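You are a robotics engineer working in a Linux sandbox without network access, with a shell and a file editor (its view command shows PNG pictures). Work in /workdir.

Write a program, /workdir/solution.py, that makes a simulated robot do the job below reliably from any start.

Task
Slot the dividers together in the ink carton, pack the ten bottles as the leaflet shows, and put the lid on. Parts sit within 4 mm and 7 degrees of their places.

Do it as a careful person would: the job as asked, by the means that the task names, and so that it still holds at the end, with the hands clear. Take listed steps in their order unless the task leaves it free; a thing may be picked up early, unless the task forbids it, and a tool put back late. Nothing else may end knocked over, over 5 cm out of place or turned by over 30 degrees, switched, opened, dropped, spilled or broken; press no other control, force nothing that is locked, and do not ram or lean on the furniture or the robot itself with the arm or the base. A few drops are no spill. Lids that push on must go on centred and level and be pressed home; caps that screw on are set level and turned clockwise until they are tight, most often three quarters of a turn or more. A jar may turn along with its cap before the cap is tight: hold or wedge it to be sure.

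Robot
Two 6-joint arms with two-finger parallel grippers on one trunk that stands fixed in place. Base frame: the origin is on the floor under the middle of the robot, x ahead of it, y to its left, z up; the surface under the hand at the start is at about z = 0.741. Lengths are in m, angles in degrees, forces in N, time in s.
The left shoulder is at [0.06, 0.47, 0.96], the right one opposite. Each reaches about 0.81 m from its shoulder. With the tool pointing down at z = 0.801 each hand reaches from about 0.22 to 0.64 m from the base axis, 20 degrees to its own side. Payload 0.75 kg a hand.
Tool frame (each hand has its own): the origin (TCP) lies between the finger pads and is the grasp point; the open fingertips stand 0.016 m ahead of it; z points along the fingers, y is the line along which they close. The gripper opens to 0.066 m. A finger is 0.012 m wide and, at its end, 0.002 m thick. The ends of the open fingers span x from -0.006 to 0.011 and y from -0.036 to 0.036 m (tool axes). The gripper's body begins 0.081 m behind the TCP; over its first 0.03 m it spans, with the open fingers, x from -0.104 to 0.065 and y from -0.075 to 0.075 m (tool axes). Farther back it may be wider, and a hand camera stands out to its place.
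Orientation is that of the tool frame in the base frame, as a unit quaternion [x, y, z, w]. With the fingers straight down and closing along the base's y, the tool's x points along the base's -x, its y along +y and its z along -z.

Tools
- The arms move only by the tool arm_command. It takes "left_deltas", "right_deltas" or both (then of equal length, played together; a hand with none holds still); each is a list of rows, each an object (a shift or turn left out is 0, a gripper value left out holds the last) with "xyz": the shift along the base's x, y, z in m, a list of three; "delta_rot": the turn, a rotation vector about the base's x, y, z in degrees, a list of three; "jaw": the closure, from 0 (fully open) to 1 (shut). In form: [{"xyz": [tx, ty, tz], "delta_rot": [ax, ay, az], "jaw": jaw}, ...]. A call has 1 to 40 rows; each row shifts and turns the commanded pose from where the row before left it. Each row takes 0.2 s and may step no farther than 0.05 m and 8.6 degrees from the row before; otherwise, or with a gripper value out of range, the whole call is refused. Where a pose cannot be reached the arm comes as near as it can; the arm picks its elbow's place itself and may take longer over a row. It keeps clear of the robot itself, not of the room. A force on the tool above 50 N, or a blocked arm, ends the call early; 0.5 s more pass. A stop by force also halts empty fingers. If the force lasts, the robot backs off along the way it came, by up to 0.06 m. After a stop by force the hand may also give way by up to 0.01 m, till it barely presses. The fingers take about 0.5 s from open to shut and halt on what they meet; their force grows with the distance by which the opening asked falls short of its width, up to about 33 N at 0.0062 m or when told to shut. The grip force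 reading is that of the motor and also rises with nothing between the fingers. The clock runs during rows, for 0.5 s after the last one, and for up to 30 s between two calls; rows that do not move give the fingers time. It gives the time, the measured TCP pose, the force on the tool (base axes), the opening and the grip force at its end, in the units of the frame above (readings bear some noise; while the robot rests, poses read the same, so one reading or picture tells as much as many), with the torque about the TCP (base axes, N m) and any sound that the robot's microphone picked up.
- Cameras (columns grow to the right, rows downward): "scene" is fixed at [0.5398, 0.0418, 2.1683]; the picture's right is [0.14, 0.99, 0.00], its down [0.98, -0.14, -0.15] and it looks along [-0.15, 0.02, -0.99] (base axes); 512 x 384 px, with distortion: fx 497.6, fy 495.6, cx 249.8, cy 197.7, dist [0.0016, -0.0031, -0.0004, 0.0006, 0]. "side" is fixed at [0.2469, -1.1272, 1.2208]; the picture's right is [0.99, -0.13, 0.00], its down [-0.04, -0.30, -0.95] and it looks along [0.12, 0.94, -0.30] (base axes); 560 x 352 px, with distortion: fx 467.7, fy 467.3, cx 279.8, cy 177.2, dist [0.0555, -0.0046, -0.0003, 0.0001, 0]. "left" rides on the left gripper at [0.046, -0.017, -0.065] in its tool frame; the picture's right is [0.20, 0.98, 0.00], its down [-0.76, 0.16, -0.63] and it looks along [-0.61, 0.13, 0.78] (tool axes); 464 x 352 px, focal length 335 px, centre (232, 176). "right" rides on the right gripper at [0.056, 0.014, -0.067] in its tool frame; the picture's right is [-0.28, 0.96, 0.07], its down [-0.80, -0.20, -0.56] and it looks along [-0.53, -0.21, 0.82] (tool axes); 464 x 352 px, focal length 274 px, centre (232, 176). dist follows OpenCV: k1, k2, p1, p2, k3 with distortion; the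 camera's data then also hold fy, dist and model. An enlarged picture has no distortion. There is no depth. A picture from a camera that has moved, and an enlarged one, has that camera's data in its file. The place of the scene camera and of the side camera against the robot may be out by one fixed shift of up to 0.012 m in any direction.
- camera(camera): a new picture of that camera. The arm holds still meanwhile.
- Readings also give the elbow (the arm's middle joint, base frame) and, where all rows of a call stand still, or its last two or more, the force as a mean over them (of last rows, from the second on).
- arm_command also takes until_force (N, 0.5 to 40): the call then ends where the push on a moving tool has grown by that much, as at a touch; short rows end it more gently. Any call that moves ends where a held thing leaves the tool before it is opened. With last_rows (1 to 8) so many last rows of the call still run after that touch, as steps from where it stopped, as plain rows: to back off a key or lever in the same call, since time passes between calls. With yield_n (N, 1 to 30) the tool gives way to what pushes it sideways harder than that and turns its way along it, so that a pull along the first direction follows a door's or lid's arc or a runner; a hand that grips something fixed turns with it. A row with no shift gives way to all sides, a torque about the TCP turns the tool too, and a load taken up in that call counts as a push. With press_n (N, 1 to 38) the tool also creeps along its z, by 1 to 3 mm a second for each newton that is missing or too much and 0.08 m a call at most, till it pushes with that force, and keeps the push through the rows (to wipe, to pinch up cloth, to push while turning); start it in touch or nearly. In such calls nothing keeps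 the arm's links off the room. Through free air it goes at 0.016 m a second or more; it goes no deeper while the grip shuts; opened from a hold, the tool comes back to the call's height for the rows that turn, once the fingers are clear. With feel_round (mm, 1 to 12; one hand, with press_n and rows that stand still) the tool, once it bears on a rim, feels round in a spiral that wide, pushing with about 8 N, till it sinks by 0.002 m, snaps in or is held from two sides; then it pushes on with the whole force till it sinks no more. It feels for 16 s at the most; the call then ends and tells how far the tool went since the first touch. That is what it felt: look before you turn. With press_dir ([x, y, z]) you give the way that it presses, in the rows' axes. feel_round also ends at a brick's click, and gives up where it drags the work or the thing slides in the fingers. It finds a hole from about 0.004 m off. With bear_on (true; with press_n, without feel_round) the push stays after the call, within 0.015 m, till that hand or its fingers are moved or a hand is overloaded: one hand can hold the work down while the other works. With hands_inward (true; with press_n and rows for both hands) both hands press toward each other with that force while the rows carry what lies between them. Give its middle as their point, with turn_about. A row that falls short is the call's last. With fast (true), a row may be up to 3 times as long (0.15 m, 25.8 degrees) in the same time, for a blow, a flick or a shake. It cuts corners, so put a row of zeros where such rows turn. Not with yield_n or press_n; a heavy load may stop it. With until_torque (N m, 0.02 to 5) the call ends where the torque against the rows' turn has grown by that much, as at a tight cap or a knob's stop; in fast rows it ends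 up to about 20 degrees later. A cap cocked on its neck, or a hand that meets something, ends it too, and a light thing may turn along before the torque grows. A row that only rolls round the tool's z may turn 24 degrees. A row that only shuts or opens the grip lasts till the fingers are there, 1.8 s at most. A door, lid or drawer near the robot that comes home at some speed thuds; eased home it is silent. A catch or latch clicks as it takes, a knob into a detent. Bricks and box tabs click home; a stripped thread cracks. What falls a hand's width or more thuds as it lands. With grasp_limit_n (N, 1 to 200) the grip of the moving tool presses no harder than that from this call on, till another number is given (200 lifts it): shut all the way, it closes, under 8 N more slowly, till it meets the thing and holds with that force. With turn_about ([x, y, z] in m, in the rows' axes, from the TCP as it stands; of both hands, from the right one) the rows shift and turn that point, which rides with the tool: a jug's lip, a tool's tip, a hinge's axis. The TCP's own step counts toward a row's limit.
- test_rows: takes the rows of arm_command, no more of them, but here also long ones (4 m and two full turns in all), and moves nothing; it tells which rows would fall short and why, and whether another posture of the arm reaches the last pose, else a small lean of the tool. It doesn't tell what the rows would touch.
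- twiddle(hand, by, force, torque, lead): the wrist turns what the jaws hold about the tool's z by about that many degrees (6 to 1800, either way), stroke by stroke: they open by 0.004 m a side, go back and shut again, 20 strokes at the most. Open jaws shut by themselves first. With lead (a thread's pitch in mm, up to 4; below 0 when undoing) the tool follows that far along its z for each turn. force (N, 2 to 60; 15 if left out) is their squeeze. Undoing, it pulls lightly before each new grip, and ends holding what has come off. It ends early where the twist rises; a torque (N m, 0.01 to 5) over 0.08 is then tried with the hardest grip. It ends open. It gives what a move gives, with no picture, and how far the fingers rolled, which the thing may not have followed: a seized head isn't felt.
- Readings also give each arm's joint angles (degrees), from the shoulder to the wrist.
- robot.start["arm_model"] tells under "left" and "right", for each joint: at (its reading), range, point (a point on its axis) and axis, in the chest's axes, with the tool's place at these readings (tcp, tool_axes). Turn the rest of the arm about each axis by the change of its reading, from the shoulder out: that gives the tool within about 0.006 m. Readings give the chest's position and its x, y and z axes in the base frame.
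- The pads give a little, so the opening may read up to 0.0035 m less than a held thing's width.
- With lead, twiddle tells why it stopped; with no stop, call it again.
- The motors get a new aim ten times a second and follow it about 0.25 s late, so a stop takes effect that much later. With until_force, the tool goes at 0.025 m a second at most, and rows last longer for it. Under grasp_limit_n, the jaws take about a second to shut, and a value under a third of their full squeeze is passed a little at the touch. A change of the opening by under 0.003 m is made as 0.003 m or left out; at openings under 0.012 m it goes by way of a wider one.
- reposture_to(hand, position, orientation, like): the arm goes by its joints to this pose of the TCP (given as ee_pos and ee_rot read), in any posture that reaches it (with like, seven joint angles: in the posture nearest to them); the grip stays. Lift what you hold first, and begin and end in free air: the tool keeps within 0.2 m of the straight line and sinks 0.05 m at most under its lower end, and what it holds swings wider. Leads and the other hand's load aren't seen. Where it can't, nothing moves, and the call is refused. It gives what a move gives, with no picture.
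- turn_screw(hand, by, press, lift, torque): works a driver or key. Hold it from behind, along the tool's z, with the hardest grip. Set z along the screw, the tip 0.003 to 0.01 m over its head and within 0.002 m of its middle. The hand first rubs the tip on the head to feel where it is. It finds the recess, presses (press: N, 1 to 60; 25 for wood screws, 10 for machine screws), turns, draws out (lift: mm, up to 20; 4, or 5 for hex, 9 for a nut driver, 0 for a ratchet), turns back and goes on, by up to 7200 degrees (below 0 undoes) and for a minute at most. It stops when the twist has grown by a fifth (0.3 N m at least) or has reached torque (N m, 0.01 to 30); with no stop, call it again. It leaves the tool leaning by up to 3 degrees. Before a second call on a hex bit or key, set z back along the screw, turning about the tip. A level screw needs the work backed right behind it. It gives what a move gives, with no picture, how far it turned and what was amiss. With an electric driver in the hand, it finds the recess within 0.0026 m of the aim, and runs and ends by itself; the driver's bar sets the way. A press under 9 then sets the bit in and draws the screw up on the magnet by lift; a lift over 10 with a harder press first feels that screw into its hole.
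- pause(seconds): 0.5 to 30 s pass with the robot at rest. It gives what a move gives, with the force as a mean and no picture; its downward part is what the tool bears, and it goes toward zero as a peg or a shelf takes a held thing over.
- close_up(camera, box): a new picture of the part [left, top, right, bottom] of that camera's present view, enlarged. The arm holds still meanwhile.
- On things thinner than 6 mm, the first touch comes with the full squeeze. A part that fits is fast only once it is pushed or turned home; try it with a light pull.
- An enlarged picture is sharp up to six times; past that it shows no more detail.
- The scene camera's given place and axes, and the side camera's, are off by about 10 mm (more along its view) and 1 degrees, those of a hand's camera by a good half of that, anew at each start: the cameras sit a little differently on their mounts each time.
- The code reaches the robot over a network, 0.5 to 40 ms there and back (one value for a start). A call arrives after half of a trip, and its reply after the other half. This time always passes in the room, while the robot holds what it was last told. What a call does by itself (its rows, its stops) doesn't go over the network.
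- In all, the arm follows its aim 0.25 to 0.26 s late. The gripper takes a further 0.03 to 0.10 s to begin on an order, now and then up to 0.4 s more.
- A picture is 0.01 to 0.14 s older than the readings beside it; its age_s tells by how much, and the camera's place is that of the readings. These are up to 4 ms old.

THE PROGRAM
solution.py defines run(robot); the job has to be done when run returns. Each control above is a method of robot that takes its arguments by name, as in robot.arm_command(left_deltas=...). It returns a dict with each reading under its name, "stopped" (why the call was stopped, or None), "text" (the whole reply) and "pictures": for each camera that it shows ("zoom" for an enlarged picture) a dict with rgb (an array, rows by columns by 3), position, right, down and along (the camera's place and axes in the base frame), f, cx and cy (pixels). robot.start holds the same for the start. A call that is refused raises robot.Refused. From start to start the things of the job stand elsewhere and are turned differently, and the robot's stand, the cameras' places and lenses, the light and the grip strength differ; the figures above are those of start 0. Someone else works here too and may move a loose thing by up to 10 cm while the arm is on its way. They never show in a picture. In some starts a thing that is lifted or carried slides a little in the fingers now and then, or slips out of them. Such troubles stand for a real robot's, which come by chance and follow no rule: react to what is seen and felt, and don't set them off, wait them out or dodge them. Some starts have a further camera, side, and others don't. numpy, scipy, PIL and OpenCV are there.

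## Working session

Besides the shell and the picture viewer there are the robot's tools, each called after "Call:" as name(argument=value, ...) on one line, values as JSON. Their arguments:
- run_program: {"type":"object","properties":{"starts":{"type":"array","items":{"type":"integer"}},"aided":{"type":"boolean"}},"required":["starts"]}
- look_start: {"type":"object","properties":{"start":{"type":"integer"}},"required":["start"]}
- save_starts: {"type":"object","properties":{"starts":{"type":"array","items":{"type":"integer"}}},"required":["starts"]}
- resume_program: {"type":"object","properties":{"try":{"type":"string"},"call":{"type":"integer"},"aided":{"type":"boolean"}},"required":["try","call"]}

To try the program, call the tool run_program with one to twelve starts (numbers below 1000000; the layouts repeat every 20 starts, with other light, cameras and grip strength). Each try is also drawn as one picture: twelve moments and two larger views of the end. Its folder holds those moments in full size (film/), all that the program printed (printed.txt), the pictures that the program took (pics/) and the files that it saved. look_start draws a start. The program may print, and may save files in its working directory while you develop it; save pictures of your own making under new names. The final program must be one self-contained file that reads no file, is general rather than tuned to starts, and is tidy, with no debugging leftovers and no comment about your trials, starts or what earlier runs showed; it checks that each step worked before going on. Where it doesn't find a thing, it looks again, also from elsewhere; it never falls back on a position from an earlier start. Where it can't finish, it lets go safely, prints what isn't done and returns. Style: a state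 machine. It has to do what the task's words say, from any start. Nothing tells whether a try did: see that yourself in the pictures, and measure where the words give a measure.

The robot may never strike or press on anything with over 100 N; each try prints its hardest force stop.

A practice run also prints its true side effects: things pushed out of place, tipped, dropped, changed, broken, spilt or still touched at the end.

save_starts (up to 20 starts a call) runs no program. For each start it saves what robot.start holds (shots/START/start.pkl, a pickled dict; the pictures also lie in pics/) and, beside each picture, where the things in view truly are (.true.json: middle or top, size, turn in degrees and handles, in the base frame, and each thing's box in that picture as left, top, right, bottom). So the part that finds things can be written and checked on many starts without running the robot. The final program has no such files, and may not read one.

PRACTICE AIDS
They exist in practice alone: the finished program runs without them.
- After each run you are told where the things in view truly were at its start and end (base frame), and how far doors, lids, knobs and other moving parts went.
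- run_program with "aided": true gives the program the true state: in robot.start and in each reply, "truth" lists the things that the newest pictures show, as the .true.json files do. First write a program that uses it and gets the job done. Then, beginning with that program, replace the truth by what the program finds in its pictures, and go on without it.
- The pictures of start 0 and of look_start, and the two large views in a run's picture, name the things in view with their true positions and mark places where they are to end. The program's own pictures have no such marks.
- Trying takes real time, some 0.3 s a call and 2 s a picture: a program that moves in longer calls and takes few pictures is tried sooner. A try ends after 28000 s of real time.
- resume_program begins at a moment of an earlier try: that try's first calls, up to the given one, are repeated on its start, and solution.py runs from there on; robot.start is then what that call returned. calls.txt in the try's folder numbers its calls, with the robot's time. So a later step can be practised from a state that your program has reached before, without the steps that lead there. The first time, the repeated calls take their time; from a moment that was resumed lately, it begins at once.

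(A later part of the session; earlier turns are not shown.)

```bash
cd /workdir && ls && wc -l src/* && cat src/70_job*
```

```text
dev
mont.py
pics
runs
shots
solution.py
src
start0
v
  255 src/10_base.py
  226 src/20_shapes.py
  221 src/30_vision.py
  239 src/40_world.py
  241 src/50_arm.py
  143 src/60_plan.py
  253 src/70_job.py
 1578 total


# --------------------------------------------------------------------------- the state machine

NUDGED = spread(1.5, 1.5, 0, 0, 0, 0.8)
PUT_DOWN = spread(3, 3, 0.1, 0.02, 0.02, 2)
SEATED = spread(1, 1, 1.5, 1, 1, 0.7)


class Job:
    """Each state is a method that does one step, checks it and returns the next state."""

    def __init__(self, robot):
        self.world = World()
        self.arms = [Arm(robot, self.world, side) for side in ("left", "right")]
        self.cameras = Cameras(robot, self.world, self.arms)
        self.planner = Planner(self.world, self.arms)
        self.inks = None
        self.calibrated = False
        self.carton_placed = False
        self.move = None
        self.tries = 0
        self.setbacks = 0

    def run(self):
        state = self.survey
        while state:
            try:
                state = state()
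            except Setback as setback:
                print(f"Setback: {setback}.")
                self.setbacks += 1
                state = self.recover if self.setbacks < 4 else None

    # What is to be done.

    def steps(self):
        """The leaflet's steps: for each the parts that it takes and their seats in the carton."""
        world, sized = self.world, self.world.sized
        steps = [([world.long_divider], sized(0, 0, [FLOOR]))]
        steps += [(world.short_dividers, sized([x], 0, FLOOR) @ turn("z", np.pi / 2)) for x in SLOTS]
        for column, ink in zip(range(2, -3, -1), np.repeat(self.inks, (2, 1, 2))):
            steps.append(([bottle for bottle in world.bottles if bottle.shape is BOTTLES[ink]],
                          sized(self.left_end * column * CELL_PITCH, [-21.8, 21.8], FLOOR)))
        return steps + [([world.lid], sized(0, 0, [FLOOR + BOTTLE_HEIGHT + WALL - LID_SIZE[2]]))]

    # Looking.

    def use(self, arm):
        for other in self.arms:
            if other is not arm:
                other.park()

    def measure_all(self, picture, within=0.4):
        """Measures the things near a hand's camera, nearest first."""
        def distance(thing):
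            return norm((thing.pose - picture.frame.pose)[:3, 3]) - thing.shape.extent

        things = [thing for thing in self.world.things if thing.found and len(thing.shape.edges)]
        return {thing: self.world.measure(picture, thing)
                for thing in sorted(things, key=distance) if distance(thing) < within}

    def survey(self):
        self.use(None)
        picture = self.cameras.overview()
        self.world.search(picture)
        self.inks = self.inks or self.world.read_leaflet(picture)
        self.overview = picture
        return self.choose if self.calibrated else self.calibrate

    def calibrate(self):
        """Each hand looks at the things near it from many sides, which shows up its errors."""
        world = self.world
        views = ((0.24, 10, 0, 0), (0.16, 0, 0, 80), (0.16, 20, 20, -80), (0.14, 35, -20, 30),
                 (0.12, 10, -15, -130), (0.12, 30, 15, 130), (0.10, 15, 0, 0))
        for arm in self.arms:
            self.use(arm)
            near = [thing for thing in [world.carton, world.rack, world.lid] + world.bottles
                    if thing.found and self.planner.nearest_arm(thing) is arm]
            near.sort(key=lambda thing: norm((thing.pose - SHOULDERS[arm.side])[:2, 3]) - thing.shape.extent)
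            for k, (thing, (distance, *angles)) in enumerate(zip(itertools.cycle(near), views)):
                goal = arm.viewpoint(raised(thing.pose, 0.05), distance, *np.multiply(angles, DEG))
                if goal is not None:
                    arm.travel(goal, room=0.04, gap=FULL_GAP, rest=1)
                    picture = self.cameras.from_hand(arm, with_fingers=k < 2)
                    if k < 2:
                        world.align(picture)
                    self.measure_all(picture)
        world.trace_table(self.overview)
        self.calibrated = True
        return self.choose

    # One move of one thing.

    def choose(self):
        world, planner = self.world, self.planner
        self.tries = 0
        if not self.carton_placed:
            place, in_the_way = planner.work_place()
            if in_the_way:
                self.move = planner.move_aside(in_the_way[0], reserved=place)
            elif np.allclose(place, world.carton.frame.local):
                self.carton_placed = True
                return self.choose
            else:
                self.move = planner.best_move(world.carton, world.table, place[None])
            if not self.move:
                raise Setback("the carton cannot be brought within reach")
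            return self.inspect
        if world.long_divider.seat is None:
            self.left_end = np.sign(world.carton.pose[:2, 0] @ [0.3, 1])
        for parts, seats in self.steps():
            seats = np.array([seat for seat in seats if not any(
                part.seat is not None and norm(part.seat - seat) < 0.01 for part in parts)])
            if len(seats):
                loose = [part for part in parts if part.seat is None and part.found]
                moves = [move for part in loose if (move := planner.best_move(part, world.carton.frame, seats))]
                moves = moves or [move for part in loose if (move := planner.move_aside(part))]
                if not moves:
                    raise Setback(f"no {parts[0].name} is within reach")
                self.move = min(moves, key=lambda move: move.cost)
                return self.inspect
        return self.finish

    def grasp_pose(self):
        return self.move.thing.pose @ self.move.symmetry @ self.move.grip

    def inspect(self):
        """Looks at the thing from just before the grasp, as it may have been moved."""
        arm, thing = self.move.arm, self.move.thing
        self.use(arm)
        arm.travel(self.grasp_pose() @ shift(z=-APPROACH), gap=FULL_GAP, rest=1)
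        loose = self.world.rack if thing.frame.parent is self.world.rack.frame else thing
        loose.frame.loosen(NUDGED)
        if not self.measure_all(self.cameras.from_hand(arm), within=0.2).get(thing):
            thing.found = False
            raise Setback(f"the {thing.name} is not where it was")
        return self.grasp

    def grasp(self):
        arm, thing, handling = self.move.arm, self.move.thing, self.move.handling
        goal = self.grasp_pose()
        arm.go(goal @ shift(z=-0.045), gap=handling.opening)
        arm.go(goal @ shift(z=-0.027), pace=0.01)
        arm.settle(goal @ shift(z=-0.027), tolerance=2 * MM)
        arm.go(goal @ shift(z=-0.005), pace=0.01)
        arm.go(goal, pace=0.005)
        arm.settle(goal, tolerance=1 * MM, tries=3)
        arm.set_gap(0, handling.force)
        if not handling.width * 0.25 < arm.gap < handling.width + 3 * MM:
            raise Setback(f"the fingers missed the {thing.name}")
        held = inv(arm.pose) @ thing.pose @ self.move.symmetry @ self.move.grip
        held = to_pose(to_step(held) * [1, 0, 1, 0, 1, 0]) @ inv(self.move.grip)
        thing.frame.put(arm.tool, held, spread(0.5, 0.3, 0.5, 0.5, 0.5, 0.4))
        arm.go(raised(arm.intent, 0.025), pace=0.008, touching=True)
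        arm.go(raised(goal, CARRYING_HEIGHT))
        return self.carry

    def place_pose(self, lift=0.0):
        """The tool pose that has the held thing so far above its place."""
        return raised(self.move.base.pose @ self.move.place @ inv(self.move.thing.frame.local), lift)

    def lift(self):
        return self.move.thing.pose[2, 3] - (self.move.base.pose @ self.move.place)[2, 3]

    def entry(self):
        """The lift at which the held thing meets the carton's rim."""
        if self.move.seat is None:
            return 0.0
        return CARTON_SIZE[2] * MM * self.world.scale - self.move.seat[2, 3]

    def check_load(self):
        arm, thing = self.move.arm, self.move.thing
        thing.frame.loosen(spread(1, 0.2, 2, 0.5, 1.5, 0.3))
        picture = self.cameras.from_hand(arm)
        if not self.world.measure(picture, thing):
            raise Setback(f"the {thing.name} does not sit in the fingers as it should")
        return picture

    def carry(self):
        arm, world = self.move.arm, self.world
        arm.travel(self.place_pose(CARRYING_HEIGHT - self.move.place[2, 3]), room=0.008)
        return self.align

    def align(self):
        arm, thing, world = self.move.arm, self.move.thing, self.world
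        arm.go(self.place_pose(self.entry() + 0.018), pace=0.015, rest=1)
        picture = self.check_load()
        if self.move.seat is not None:
            world.carton.frame.loosen(NUDGED / 3)
            for other in [world.carton] + world.riders(world.carton.frame):
                world.measure(picture, other)
        arm.go(self.place_pose(self.entry() + 0.005), pace=0.005)
        if self.move.seat is not None:
            arm.settle(self.place_pose(), thing.frame.local[:3, 3])
        return self.lower

    def lower(self):
        arm = self.move.arm
        stages = [lift for lift in (self.entry() - 0.008, self.entry() - 0.025, 0.012) if 0.006 < lift < self.entry()]
        for lift in stages:
            arm.go(self.place_pose(lift), pace=0.005, touching=True)
            if self.lift() > lift + 0.005:
                return self.back_off
        for push in (0.001, 0.003, 0.006, 0.01):
            arm.go(self.place_pose(-push), pace=0.004, touching=True)
            if self.lift() < 0.8 * MM:
                break
        return self.release if self.lift() < 2.5 * MM else self.back_off

    def back_off(self):
        self.move.arm.go(self.place_pose(self.entry() + 0.04), pace=0.01)
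        self.world.carton.frame.loosen(NUDGED)
        self.tries += 1
        if self.tries > 3:
            raise Setback(f"the {self.move.thing.name} does not go in")
        return self.align

    def release(self):
        move = self.move
        arm, thing = move.arm, move.thing
        arm.set_gap(move.handling.opening)
        if move.seat is None:
            pose = thing.pose
            thing.frame.put(move.base, shift(*pose[:2, 3]) @ turn("z", yaw_of(pose)), PUT_DOWN)
        else:
            thing.frame.put(move.base, move.place, SEATED)
            move.base.loosen(NUDGED)
        arm.go(arm.pose @ shift(z=-0.03), pace=0.01)
        arm.go(arm.pose @ shift(z=0.03 - APPROACH), gap=FULL_GAP, rest=1)
        return self.verify

    def verify(self):
        move, world = self.move, self.world
        picture = self.cameras.from_hand(move.arm)
        if move.seat is not None:
            world.measure(picture, world.carton)
        if not world.measure(picture, move.thing):
            raise Setback(f"the {move.thing.name} is not where it was put")
        move.thing.seat = move.seat
        self.carton_placed |= move.thing is world.carton
        return self.choose

    def recover(self):
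        return None

    def finish(self):
        self.use(None)
        return None


def run(robot):
    Job(robot).run()
```

```bash
cd /workdir && cat src/50_arm* src/60_plan*
```

```text
# ------------------------------------------------------------------------------------- the arms

JOINT_SIGNS = {"left": np.array([-1, 1, 1, -1, 1, -1]), "right": np.ones(6)}
LOWEST_JOINTS = np.array([-110, -70, 36, -125, 20, -165]) * DEG
HIGHEST_JOINTS = np.array([110, 68, 150, 125, 112, 165]) * DEG
FULL_GAP = 0.066
TOOL_PLAY = spread(0.2, 0.2, 0.2, 0.05, 0.05, 0.05)


class Setback(Exception):
    """A step did not go as planned."""


def camera_pose(shot):
    pose = np.eye(4)
    pose[:3] = np.column_stack([shot["right"], shot["down"], shot["along"], shot["position"]])
    return to_pose(to_step(pose))


class Arm:
    """One arm with its hand and camera. Poses that go in or out are true ones, not readings."""

    def __init__(self, robot, world, side):
        self.robot, self.world, self.side = robot, world, side
        belief = world.belief
        self.joints = ToolFrame(belief, Frame(belief, None, SHOULDERS[side], spread(10, 4, 1.5, 0.4, 0.4, 0)))
        self.tool = Frame(belief, self.joints, np.eye(4), TOOL_PLAY)
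        self.take_readings(robot.start)
        self.command = SHOULDERS[side] @ joint_frames(self.joints.reading)[-1]
        self.camera = Frame(belief, self.tool, inv(self.command) @ camera_pose(robot.start["pictures"][side]),
                            spread(5, 5, 8, 0.7, 0.7, 0.7))
        self.command[:3, :3] = POINTING_DOWN[:3, :3]
        self.aim = joints_for(inv(SHOULDERS[side]) @ self.command)
        self.heading, self.lead = np.zeros(6), np.zeros(6)
        self.slack = np.array([0.09, 0.72, 0.36, 0.13, 0.22, 0.13]) * DEG

    @property
    def pose(self):
        return self.tool.pose

    @property
    def intent(self):
        """Where the tool would come to rest if nothing were in its way."""
        return self.joints.frames_at(self.aim - self.lead)[-1]

    def take_readings(self, reply):
        angles = np.delete(reply[f"{self.side}_joint angles"], 2) * DEG * JOINT_SIGNS[self.side]
        tool = joint_frames(angles)[-1]
        tool[:3, 3] = reply[f"{self.side}_ee_pos"] - SHOULDERS[self.side][:3, 3]
        self.joints.reading, self.gap = joints_for(tool), reply[f"{self.side}_finger_gap"]
        self.world.belief.reset(self.tool.span, TOOL_PLAY)

    # What the arm can do.

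    def strain(self, poses):
        """A cost that grows toward the joints' limits, and is infinite beyond them."""
        q = self.joints.reading_for(poses)
        room = np.minimum(q - LOWEST_JOINTS, HIGHEST_JOINTS - q)
        return np.where(np.all(room > 0, axis=-1), np.sum(ramp(room, 20 * DEG, 0) ** 2, axis=-1), np.inf)

    def bearing(self, poses):
        """The direction of places as seen from the shoulder."""
        way = poses[..., :2, 3] - SHOULDERS[self.side][:2, 3]
        return np.arctan2(way[..., 1], way[..., 0])

    def body(self, gap):
        """The hand as balls in the tool frame: their centres and radii."""
        fingers = finger_points(gap).reshape(-1, 3)
        balls = [(x, y, -93, 15) for x in (-12, 12) for y in range(-64, 65, 16)]
        balls += [(-10, 0, -125, 35), (0, 0, -160, 35), (0, 0, -200, 40),
                  (-60, 0, -125, 22), (-85, 0, -118, 29), (-100, 0, -110, 28)]
        balls = np.vstack([np.multiply(balls, MM), np.r_[(self.camera.nominal @ shift(z=-0.012))[:3, 3], 0.02]])
        return np.vstack([fingers, balls[:, :3]]), np.r_[np.zeros(len(fingers)), balls[:, 3]]

    def clearance(self, poses, gap, solids):
        """The least distance from the hand, at each of these poses, to the table and the solids."""
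        centres, radii = self.body(gap)
        points = carry(poses, centres)
        height = points[..., 2] - self.world.table.pose[2, 3]
        return np.min(np.minimum(height, self.world.distance(points, solids)) - radii, axis=-1)

    def hulls(self):
        """Convex parts of the arm, for what they hide from a camera."""
        frames, cube = self.joints.frames_at(self.joints.reading), np.column_stack(grid(*[(-1, 1)] * 3))
        parts = [np.vstack([carry(a, 0.04 * cube), carry(b, 0.04 * cube)])
                 for a, b in itertools.pairwise([frames[1], frames[2], frames[3], self.pose @ shift(z=-0.13)])]
        for middle, half in (((0, 0, -93), (30, 77, 14)), ((-75, 0, -115), (43, 24, 28))):
            parts.append(carry(self.pose, (middle + cube * half) * MM))
        return parts + [carry(self.camera.pose @ shift(z=-0.012), 0.014 * cube)]

    def fingers(self):
        return [carry(self.pose, finger) for finger in finger_points(self.gap)]

    # Moving.

    def drive(self, aims, gap=None, rest=0, **options):
        """Sends joint aims as rows. Each joint is led by the slack that its friction takes up."""
        rows = []
        for aim in aims:
            self.heading = np.where(np.abs(aim - self.aim) > 0.03 * DEG, np.sign(aim - self.aim), self.heading)
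            command = SHOULDERS[self.side] @ joint_frames(aim + self.heading * self.slack)[-1]
            step = step_between(self.command, command)
            parts = 1 + int(max(norm(step[:3]) / 0.049, norm(step[3:]) / (8.5 * DEG)))
            rows += [{"xyz": (step[:3] / parts).tolist(), "delta_rot": (step[3:] / parts / DEG).tolist()}] * parts
            self.aim, self.command = aim, command
        rows += [{}] * rest
        if gap is not None:
            rows[0] = dict(rows[0], jaw=float(np.clip(1 - gap / FULL_GAP, 0, 1)))
        for first in range(0, len(rows), 40):
            reply = self.robot.arm_command(**{f"{self.side}_deltas": rows[first:first + 40]}, **options)
            self.take_readings(reply)
            trouble = reply["stopped"] or next((key for key in reply if "out of reach" in key), None)
            if trouble:
                self.aim, self.heading = self.joints.reading, np.zeros(6)
                self.command = SHOULDERS[self.side] @ joint_frames(self.aim)[-1]
                raise Setback(f"the {self.side} arm stopped: {trouble}")

    def readings_along(self, start, end, pace):
        step = step_between(start, end)
        count = 1 + int(max(norm(step[:3]) / pace, norm(step[3:]) / (6 * DEG)))
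        parts = np.outer(np.arange(1, count + 1) / count, step)
        poses = to_pose(parts) @ start
        poses[:, :3, 3] = start[:3, 3] + parts[:, :3]
        return self.joints.reading_for(poses)

    def follow(self, readings, touching=False, **options):
        """Leads the joints through these readings. Free moves teach how far they trail their aim."""
        if np.isnan(readings).any():
            raise Setback(f"a pose is out of the {self.side} arm's reach")
        self.drive(readings + self.lead, **options)
        if not touching:
            if norm(step_between(self.pose, self.intent)[:3]) > 0.03:
                raise Setback(f"the {self.side} arm is held back")
            self.lead = self.aim - self.joints.reading

    def go(self, goal, pace=0.025, **options):
        """Goes in a straight line; pace is the length of a row."""
        self.follow(self.readings_along(self.intent, goal, pace), **options)

    def settle(self, goal, tip=np.zeros(3), tolerance=0.6 * MM, tries=5):
        """Nudges a point of the tool frame to where it is at the goal, at the height that it has.

        The shoulder, which has by far the most friction, stays as it is.
        """
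        allowed = np.r_[tolerance, tolerance, spread(0, 0, 1.2, 0.8, 0.8, 0.4)[2:]]
        reluctance = np.diag((np.array([1.5, 0.01, 1, 1.5, 1.5, 2]) * DEG) ** -2.0)
        for _ in range(tries):
            miss = step_between(self.pose @ shift(*tip), goal @ shift(*tip)) * [1, 1, 0, 1, 1, 1]
            if norm(miss[:2]) > 0.02:
                raise Setback(f"the {self.side} arm is held back")
            if np.all(np.abs(miss) < allowed * [1, 1, 1, 1.5, 1.5, 1]):
                return
            twists = joint_twists(self.joints.frames_at(self.joints.reading))
            jacobian = own_steps(shift(*carry(self.pose, tip)[0]), twists) / allowed[:, None]
            nudge = np.linalg.solve(jacobian.T @ jacobian + reluctance, jacobian.T @ (miss / allowed))
            self.follow([self.aim - self.lead + 0.8 * nudge])

    def travel(self, goal, room=0.015, **options):
        """Goes to a pose in free air, over whatever stands between."""
        start, held = self.intent, self.world.riders(self.tool)
        solids, routes = self.world.solids(*held), []
        for rise, inward in itertools.product((0, 0.02, 0.04, 0.07, 0.11), (0, 25 * DEG)):
            level = max(start[2, 3], goal[2, 3]) + rise
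            ends = [raised(end, min(level - end[2, 3], 2 * rise)) for end in (start, goal)]
            up, down = self.readings_along(start, ends[0], 0.03), self.readings_along(ends[1], goal, 0.03)
            swing = self.joints.reading_for(ends[1]) - up[-1]
            if np.isnan(np.vstack([up, swing, down])).any():
                continue
            count = 2 + int(np.max((np.abs(swing) + 2 * inward) / (np.array([4, 4, 6, 6, 6, 7]) * DEG)))
            share = np.arange(1, count + 1)[:, None] / count
            across = up[-1] + share * swing + np.sin(np.pi * share) * inward * np.array([0, -0.8, 1, 0, -0.2, 0])
            poses = self.joints.frames_at(across)[-1]
            clearance = self.clearance(poses, FULL_GAP, solids).min()
            for thing in held:
                skin = carry(poses @ thing.frame.local, self.world.scale * skin_of(thing.shape))
                clearance = min(clearance, self.world.distance(skin, solids).min())
            routes.append((clearance, np.vstack([up, across, down]) if rise else across))
            if clearance >= room:
                break
        clearance, readings = max(routes, key=lambda route: route[0], default=(0, None))
        if clearance <= 2 * MM:
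            raise Setback(f"the {self.side} arm has no free way")
        self.follow(readings, **options)

    def park(self):
        """Goes to the robot's side, clear of the other arm and of the scene camera's view."""
        side = np.sign(SHOULDERS[self.side][1, 3])
        goal = shift(0.22, 0.68 * side, 1.03) @ turn("z", 0.9 * side) @ POINTING_DOWN
        if norm(step_between(self.pose, goal)[:3]) > 0.06:
            self.travel(goal, room=0.04)

    def set_gap(self, gap, force=200):
        self.drive([self.aim], gap=gap, rest=1, grasp_limit_n=force)

    def viewpoint(self, place, distance=0.2, tilt=0.0, swerve=0.0, roll=0.0):
        """A pose from which the camera sees a place past the fingers, as near to the wish as may be."""
        farther, tilts, share = grid((0, 0.04, 0.08, 0.14, 0.22), np.arange(-20, 61, 10) * DEG, (1, 0.6, 0.2))
        poses = (shift(*place[:3, 3]) @ turn("z", self.bearing(place)) @ turn("y", -tilts)
                 @ turn("x", swerve * share) @ POINTING_DOWN @ turn("z", roll * share)
                 @ shift(0.36 * (distance + farther) - 0.03, 0, -distance - farther))
        cost = (self.strain(poses) + 8 * farther + 2 * np.abs(tilts - tilt) + 2 * (1 - share)
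                + np.where(self.clearance(poses, FULL_GAP, self.world.solids()) > 0.05, 0, np.inf))
        return poses[cost.argmin()] if np.isfinite(cost.min()) else None


class Cameras:
    """Takes pictures, with the robot's own parts marked in them."""

    def __init__(self, robot, world, arms):
        self.robot, self.world, self.arms = robot, world, arms
        self.scene = Frame(world.belief, None, camera_pose(robot.start["pictures"]["scene"]),
                           spread(12, 12, 20, 1, 1, 1))

    def shot(self, camera, left=0.0, top=0.0, part=1.0):
        """An enlarged part of a camera's view, given in shares of its width and height."""
        height, width = self.robot.start["pictures"][camera]["rgb"].shape[:2]
        box = [round(left * width), round(top * height), round((left + part) * width), round((top + part) * height)]
        return self.robot.close_up(camera=camera, box=box)["pictures"]["zoom"]

    def develop(self, shot, frame):
        picture = Picture(shot, frame)
        for arm in self.arms:
            doubt = np.sqrt(np.diag(self.world.belief.cov)[arm.camera.span][:3].max())
            for hull in arm.fingers() + ([] if frame is arm.camera else arm.hulls()):
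                picture.cover(hull, 1.2 * MM + 1.5 * doubt)
        return picture

    def from_hand(self, arm, with_fingers=False):
        shot = self.shot(arm.side)
        arm.joints.reading = joints_for(inv(SHOULDERS[arm.side]) @ camera_pose(shot) @ inv(arm.camera.nominal))
        if with_fingers:
            self.world.measure(Picture(shot, arm.camera), Thing(self.world, "fingers", OPEN_FINGERS, arm.tool))
        return self.develop(shot, arm.camera)

    def overview(self):
        """The scene camera's whole view at nearly three times its plain sharpness."""
        corners = itertools.product((0, 0.328, 0.656), repeat=2)
        tiles = [self.shot("scene", left, top, 0.344) for left, top in corners]
        return self.develop(stitch(self.shot("scene"), tiles), self.scene)


# ------------------------------------------------------------------------------------ planning

CARRYING_HEIGHT = 0.106
APPROACH = 0.07
HALF_TURNS = turn("z", np.array([0, np.pi]))
ANY_TURN = turn("z", np.arange(0, 360, 10) * DEG)

Handling = namedtuple("Handling", "grips costs symmetries width opening force")
Move = namedtuple("Move", "cost arm thing handling grip symmetry base place seat")


def pinch(places, tilts):
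    """Tool poses with the middle of the pads at these places, leaning in the plane of the pads."""
    return places @ turn("y", -tilts) @ POINTING_DOWN @ shift(-2.7 * MM, 0, -8 * MM)


class Planner:
    """Chooses the arm, the grip and the place for each move."""

    def __init__(self, world, arms):
        self.world, self.arms = world, arms

    def handling(self, thing, packing):
        """The ways to hold a thing."""
        world, sized = self.world, self.world.sized
        if thing in world.bottles:
            tilts = np.arange(-20, 36 if packing else 61, 5) * DEG
            return Handling(pinch(sized(z=BOTTLE_HEIGHT - 9.5), tilts), ((tilts - 10 * DEG) / (20 * DEG)) ** 2,
                            ANY_TURN, 2 * CAP_RADIUS * MM, 0.036, 200)
        if thing is world.carton:
            side, along, tilts = grid(np.arange(4), (0, -30, 30, -60, 60), np.arange(-50, 51, 10) * DEG)
            on_end = side % 2
            places = turn("z", side * np.pi / 2) @ sized(
                along / (1 + 1.4 * on_end), (np.where(on_end, *CARTON_SIZE[:2]) - WALL) / 2, CARTON_SIZE[2] - 13)
            return Handling(pinch(places, tilts), (tilts / (35 * DEG)) ** 2 + (along / 20) ** 2 + 1.5 * on_end,
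                            HALF_TURNS, WALL * MM, 0.02, 15)
        tilts = np.arange(-40, 41, 10) * DEG
        costs = (tilts / (20 * DEG)) ** 2
        if thing is world.lid:
            return Handling(pinch(sized(z=HANDLE_HEIGHT), tilts), costs,
                            HALF_TURNS, 2 * HANDLE_RADIUS * MM, 0.03, 200)
        offset, opening = (0, 0.022) if thing is world.long_divider else (-20, 0.016)
        return Handling(pinch(sized(offset, 0, CARD_HEIGHT - 12), tilts), costs,
                        HALF_TURNS, CARD_THICKNESS * MM, opening, 200)

    def awkwardness(self, arm, tools, gap, solids):
        """The cost of taking a thing up, or putting it down, at each of these tool poses."""
        roll = np.nan_to_num(arm.joints.reading_for(tools)[..., [3, 5]])
        cost = (arm.strain(tools) + arm.strain(tools @ shift(z=-APPROACH))
                + arm.strain(raised(tools, CARRYING_HEIGHT)) + np.sum((roll / [0.8, 2.2]) ** 2, axis=-1))
        possible = np.isfinite(cost)
        if possible.any():
            way = tools[possible][:, None] @ shift(z=-np.array([0, 0.02, APPROACH]))
            clearance = arm.clearance(way, gap, solids).min(axis=1)
            cost[possible] += np.where(clearance > 1.5 * MM, 4 * ramp(clearance, 9 * MM, 1.5 * MM) ** 2, np.inf)
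        return cost

    def best_move(self, thing, base, places, extra=0.0):
        """The cheapest Move of a thing to one of the places on a base frame, or None."""
        packing = base is self.world.carton.frame
        handling, solids, best = self.handling(thing, packing), self.world.solids(thing), None
        for arm in self.arms:
            taking = self.awkwardness(arm, thing.pose @ handling.symmetries @ handling.grips[:, None],
                                      handling.opening, solids) + handling.costs[:, None]
            for k in np.argsort(taking.min(axis=1)):
                if taking[k].min() + np.min(extra) >= (best.cost if best else np.inf):
                    break
                ends = places[:, None] @ handling.symmetries
                costs = (taking[k].min() + np.reshape(extra, (-1, 1))
                         + self.awkwardness(arm, base.pose @ ends @ handling.grips[k], handling.opening, solids))
                choice = np.unravel_index(costs.argmin(), costs.shape)
                if costs[choice] < (best.cost if best else np.inf):
                    best = Move(costs[choice], arm, thing, handling, handling.grips[k],
                                handling.symmetries[taking[k].argmin()], base, ends[choice],
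                                places[choice[0]] if packing else None)
        return best

    def effort(self, arm, places, tilts):
        """The cost of working above places with the best of these outward tilts."""
        above = shift(places[..., 0, 3], places[..., 1, 3], self.world.table.pose[2, 3] + 0.18)
        above = above @ turn("z", arm.bearing(places))
        return np.min([arm.strain(pinch(above, tilt * DEG)) + (tilt / 25) ** 2 for tilt in tilts], axis=0)

    def nearest_arm(self, thing):
        return min(self.arms, key=lambda arm: norm((thing.pose - SHOULDERS[arm.side])[:2, 3]))

    def crowding(self, shape, places, solids):
        """How near the solids come to a shape that is put at each of these places on the table."""
        distances = np.full(len(places), 0.2)
        for other, pose in solids:
            near = norm(places[:, :2, 3] - pose[:2, 3], axis=1) < shape.extent + other.extent + 0.06
            points = carry(inv(places[near] @ stretch(self.world.scale)) @ pose, skin_of(other)[::2])
            points[..., 2] = 1 * MM
            distances[near] = np.minimum(distances[near], distance_to(shape, points).min(axis=1))
        return distances

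    def work_place(self):
        """Where on the table the carton is best packed, and the bottles that are in the way there."""
        world = self.world
        x, y, yaw = grid(np.arange(0.25, 0.48, 0.02), np.arange(-0.16, 0.17, 0.02), np.arange(0, 180, 15) * DEG)
        places = np.vstack([[world.carton.frame.local], shift(x, y) @ turn("z", yaw)])
        slots = places[:, None] @ world.sized(SLOTS[:2])
        cells = places[:, None] @ world.sized(*grid((-2 * CELL_PITCH, 2 * CELL_PITCH), (-22, 22)))
        cost = (2 * self.effort(self.nearest_arm(world.rack), slots, [0]).max(axis=1)
                + self.effort(self.nearest_arm(world.lid), places, [0]))
        for arm in self.arms:
            share = np.mean([self.nearest_arm(bottle) is arm for bottle in world.bottles])
            cost += (0.3 + 2 * share) * self.effort(arm, cells, range(0, 31, 5)).clip(max=20).mean(axis=1)
        margin = world.inside_table(carry(places, border(*CARTON_SIZE[:2], 300) * MM * world.scale)).min(axis=1)
        cost += np.where(margin > 8 * MM, 2 * ramp(margin, 0.035, 0.008) ** 2, np.inf)
        cost[0] -= 1.5
        places, cost = places[np.isfinite(cost)], cost[np.isfinite(cost)]
        if not len(places):
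            raise Setback("there is no place on the table where both hands reach the carton")
        room = self.crowding(CARTON, places, world.solids(world.carton, *world.bottles))
        bottles = [bottle for bottle in world.bottles if bottle.found]
        in_the_way = np.array([self.crowding(CARTON, places, [(bottle.shape, bottle.pose)]) < 0.012
                               for bottle in bottles])
        cost += np.where(room > 0.012, ramp(room, 0.04, 0.012), 100) + 0.8 * in_the_way.sum(axis=0)
        return places[cost.argmin()], list(itertools.compress(bottles, in_the_way[:, cost.argmin()]))

    def move_aside(self, thing, reserved=None):
        """A Move of a thing to a free spot on the table from which it is easy to take."""
        world = self.world
        yaws = [0] if thing in world.bottles else np.arange(0, 180, 30) * DEG
        x, y, yaw = grid(np.arange(0.22, 0.66, 0.025), np.arange(-0.6, 0.62, 0.025), yaws)
        places = shift(x, y) @ turn("z", yaw)
        solids = world.solids(thing) + ([] if reserved is None else [(CARTON, reserved)])
        room = self.crowding(thing.shape, places, solids)
        margin = world.inside_table(carry(places, skin_of(thing.shape))).min(axis=1)
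        cost = (2 * np.min([self.effort(arm, places, range(0, 41, 5)) for arm in self.arms], axis=0)
                + np.where((room > 0.018) & (margin > 0.02), 2 * ramp(room, 0.06, 0.018), np.inf)
                + norm(places[:, :2, 3] - thing.pose[:2, 3], axis=1))
        cost[norm(places[:, :2, 3] - thing.pose[:2, 3], axis=1) < 0.03] = np.inf
        order = np.argsort(cost)[:np.isfinite(cost).sum()]
        for first in range(0, min(len(order), 300), 25):
            some = order[first:first + 25]
            move = self.best_move(thing, world.table, places[some], cost[some])
            if move:
                return move
        return None
```

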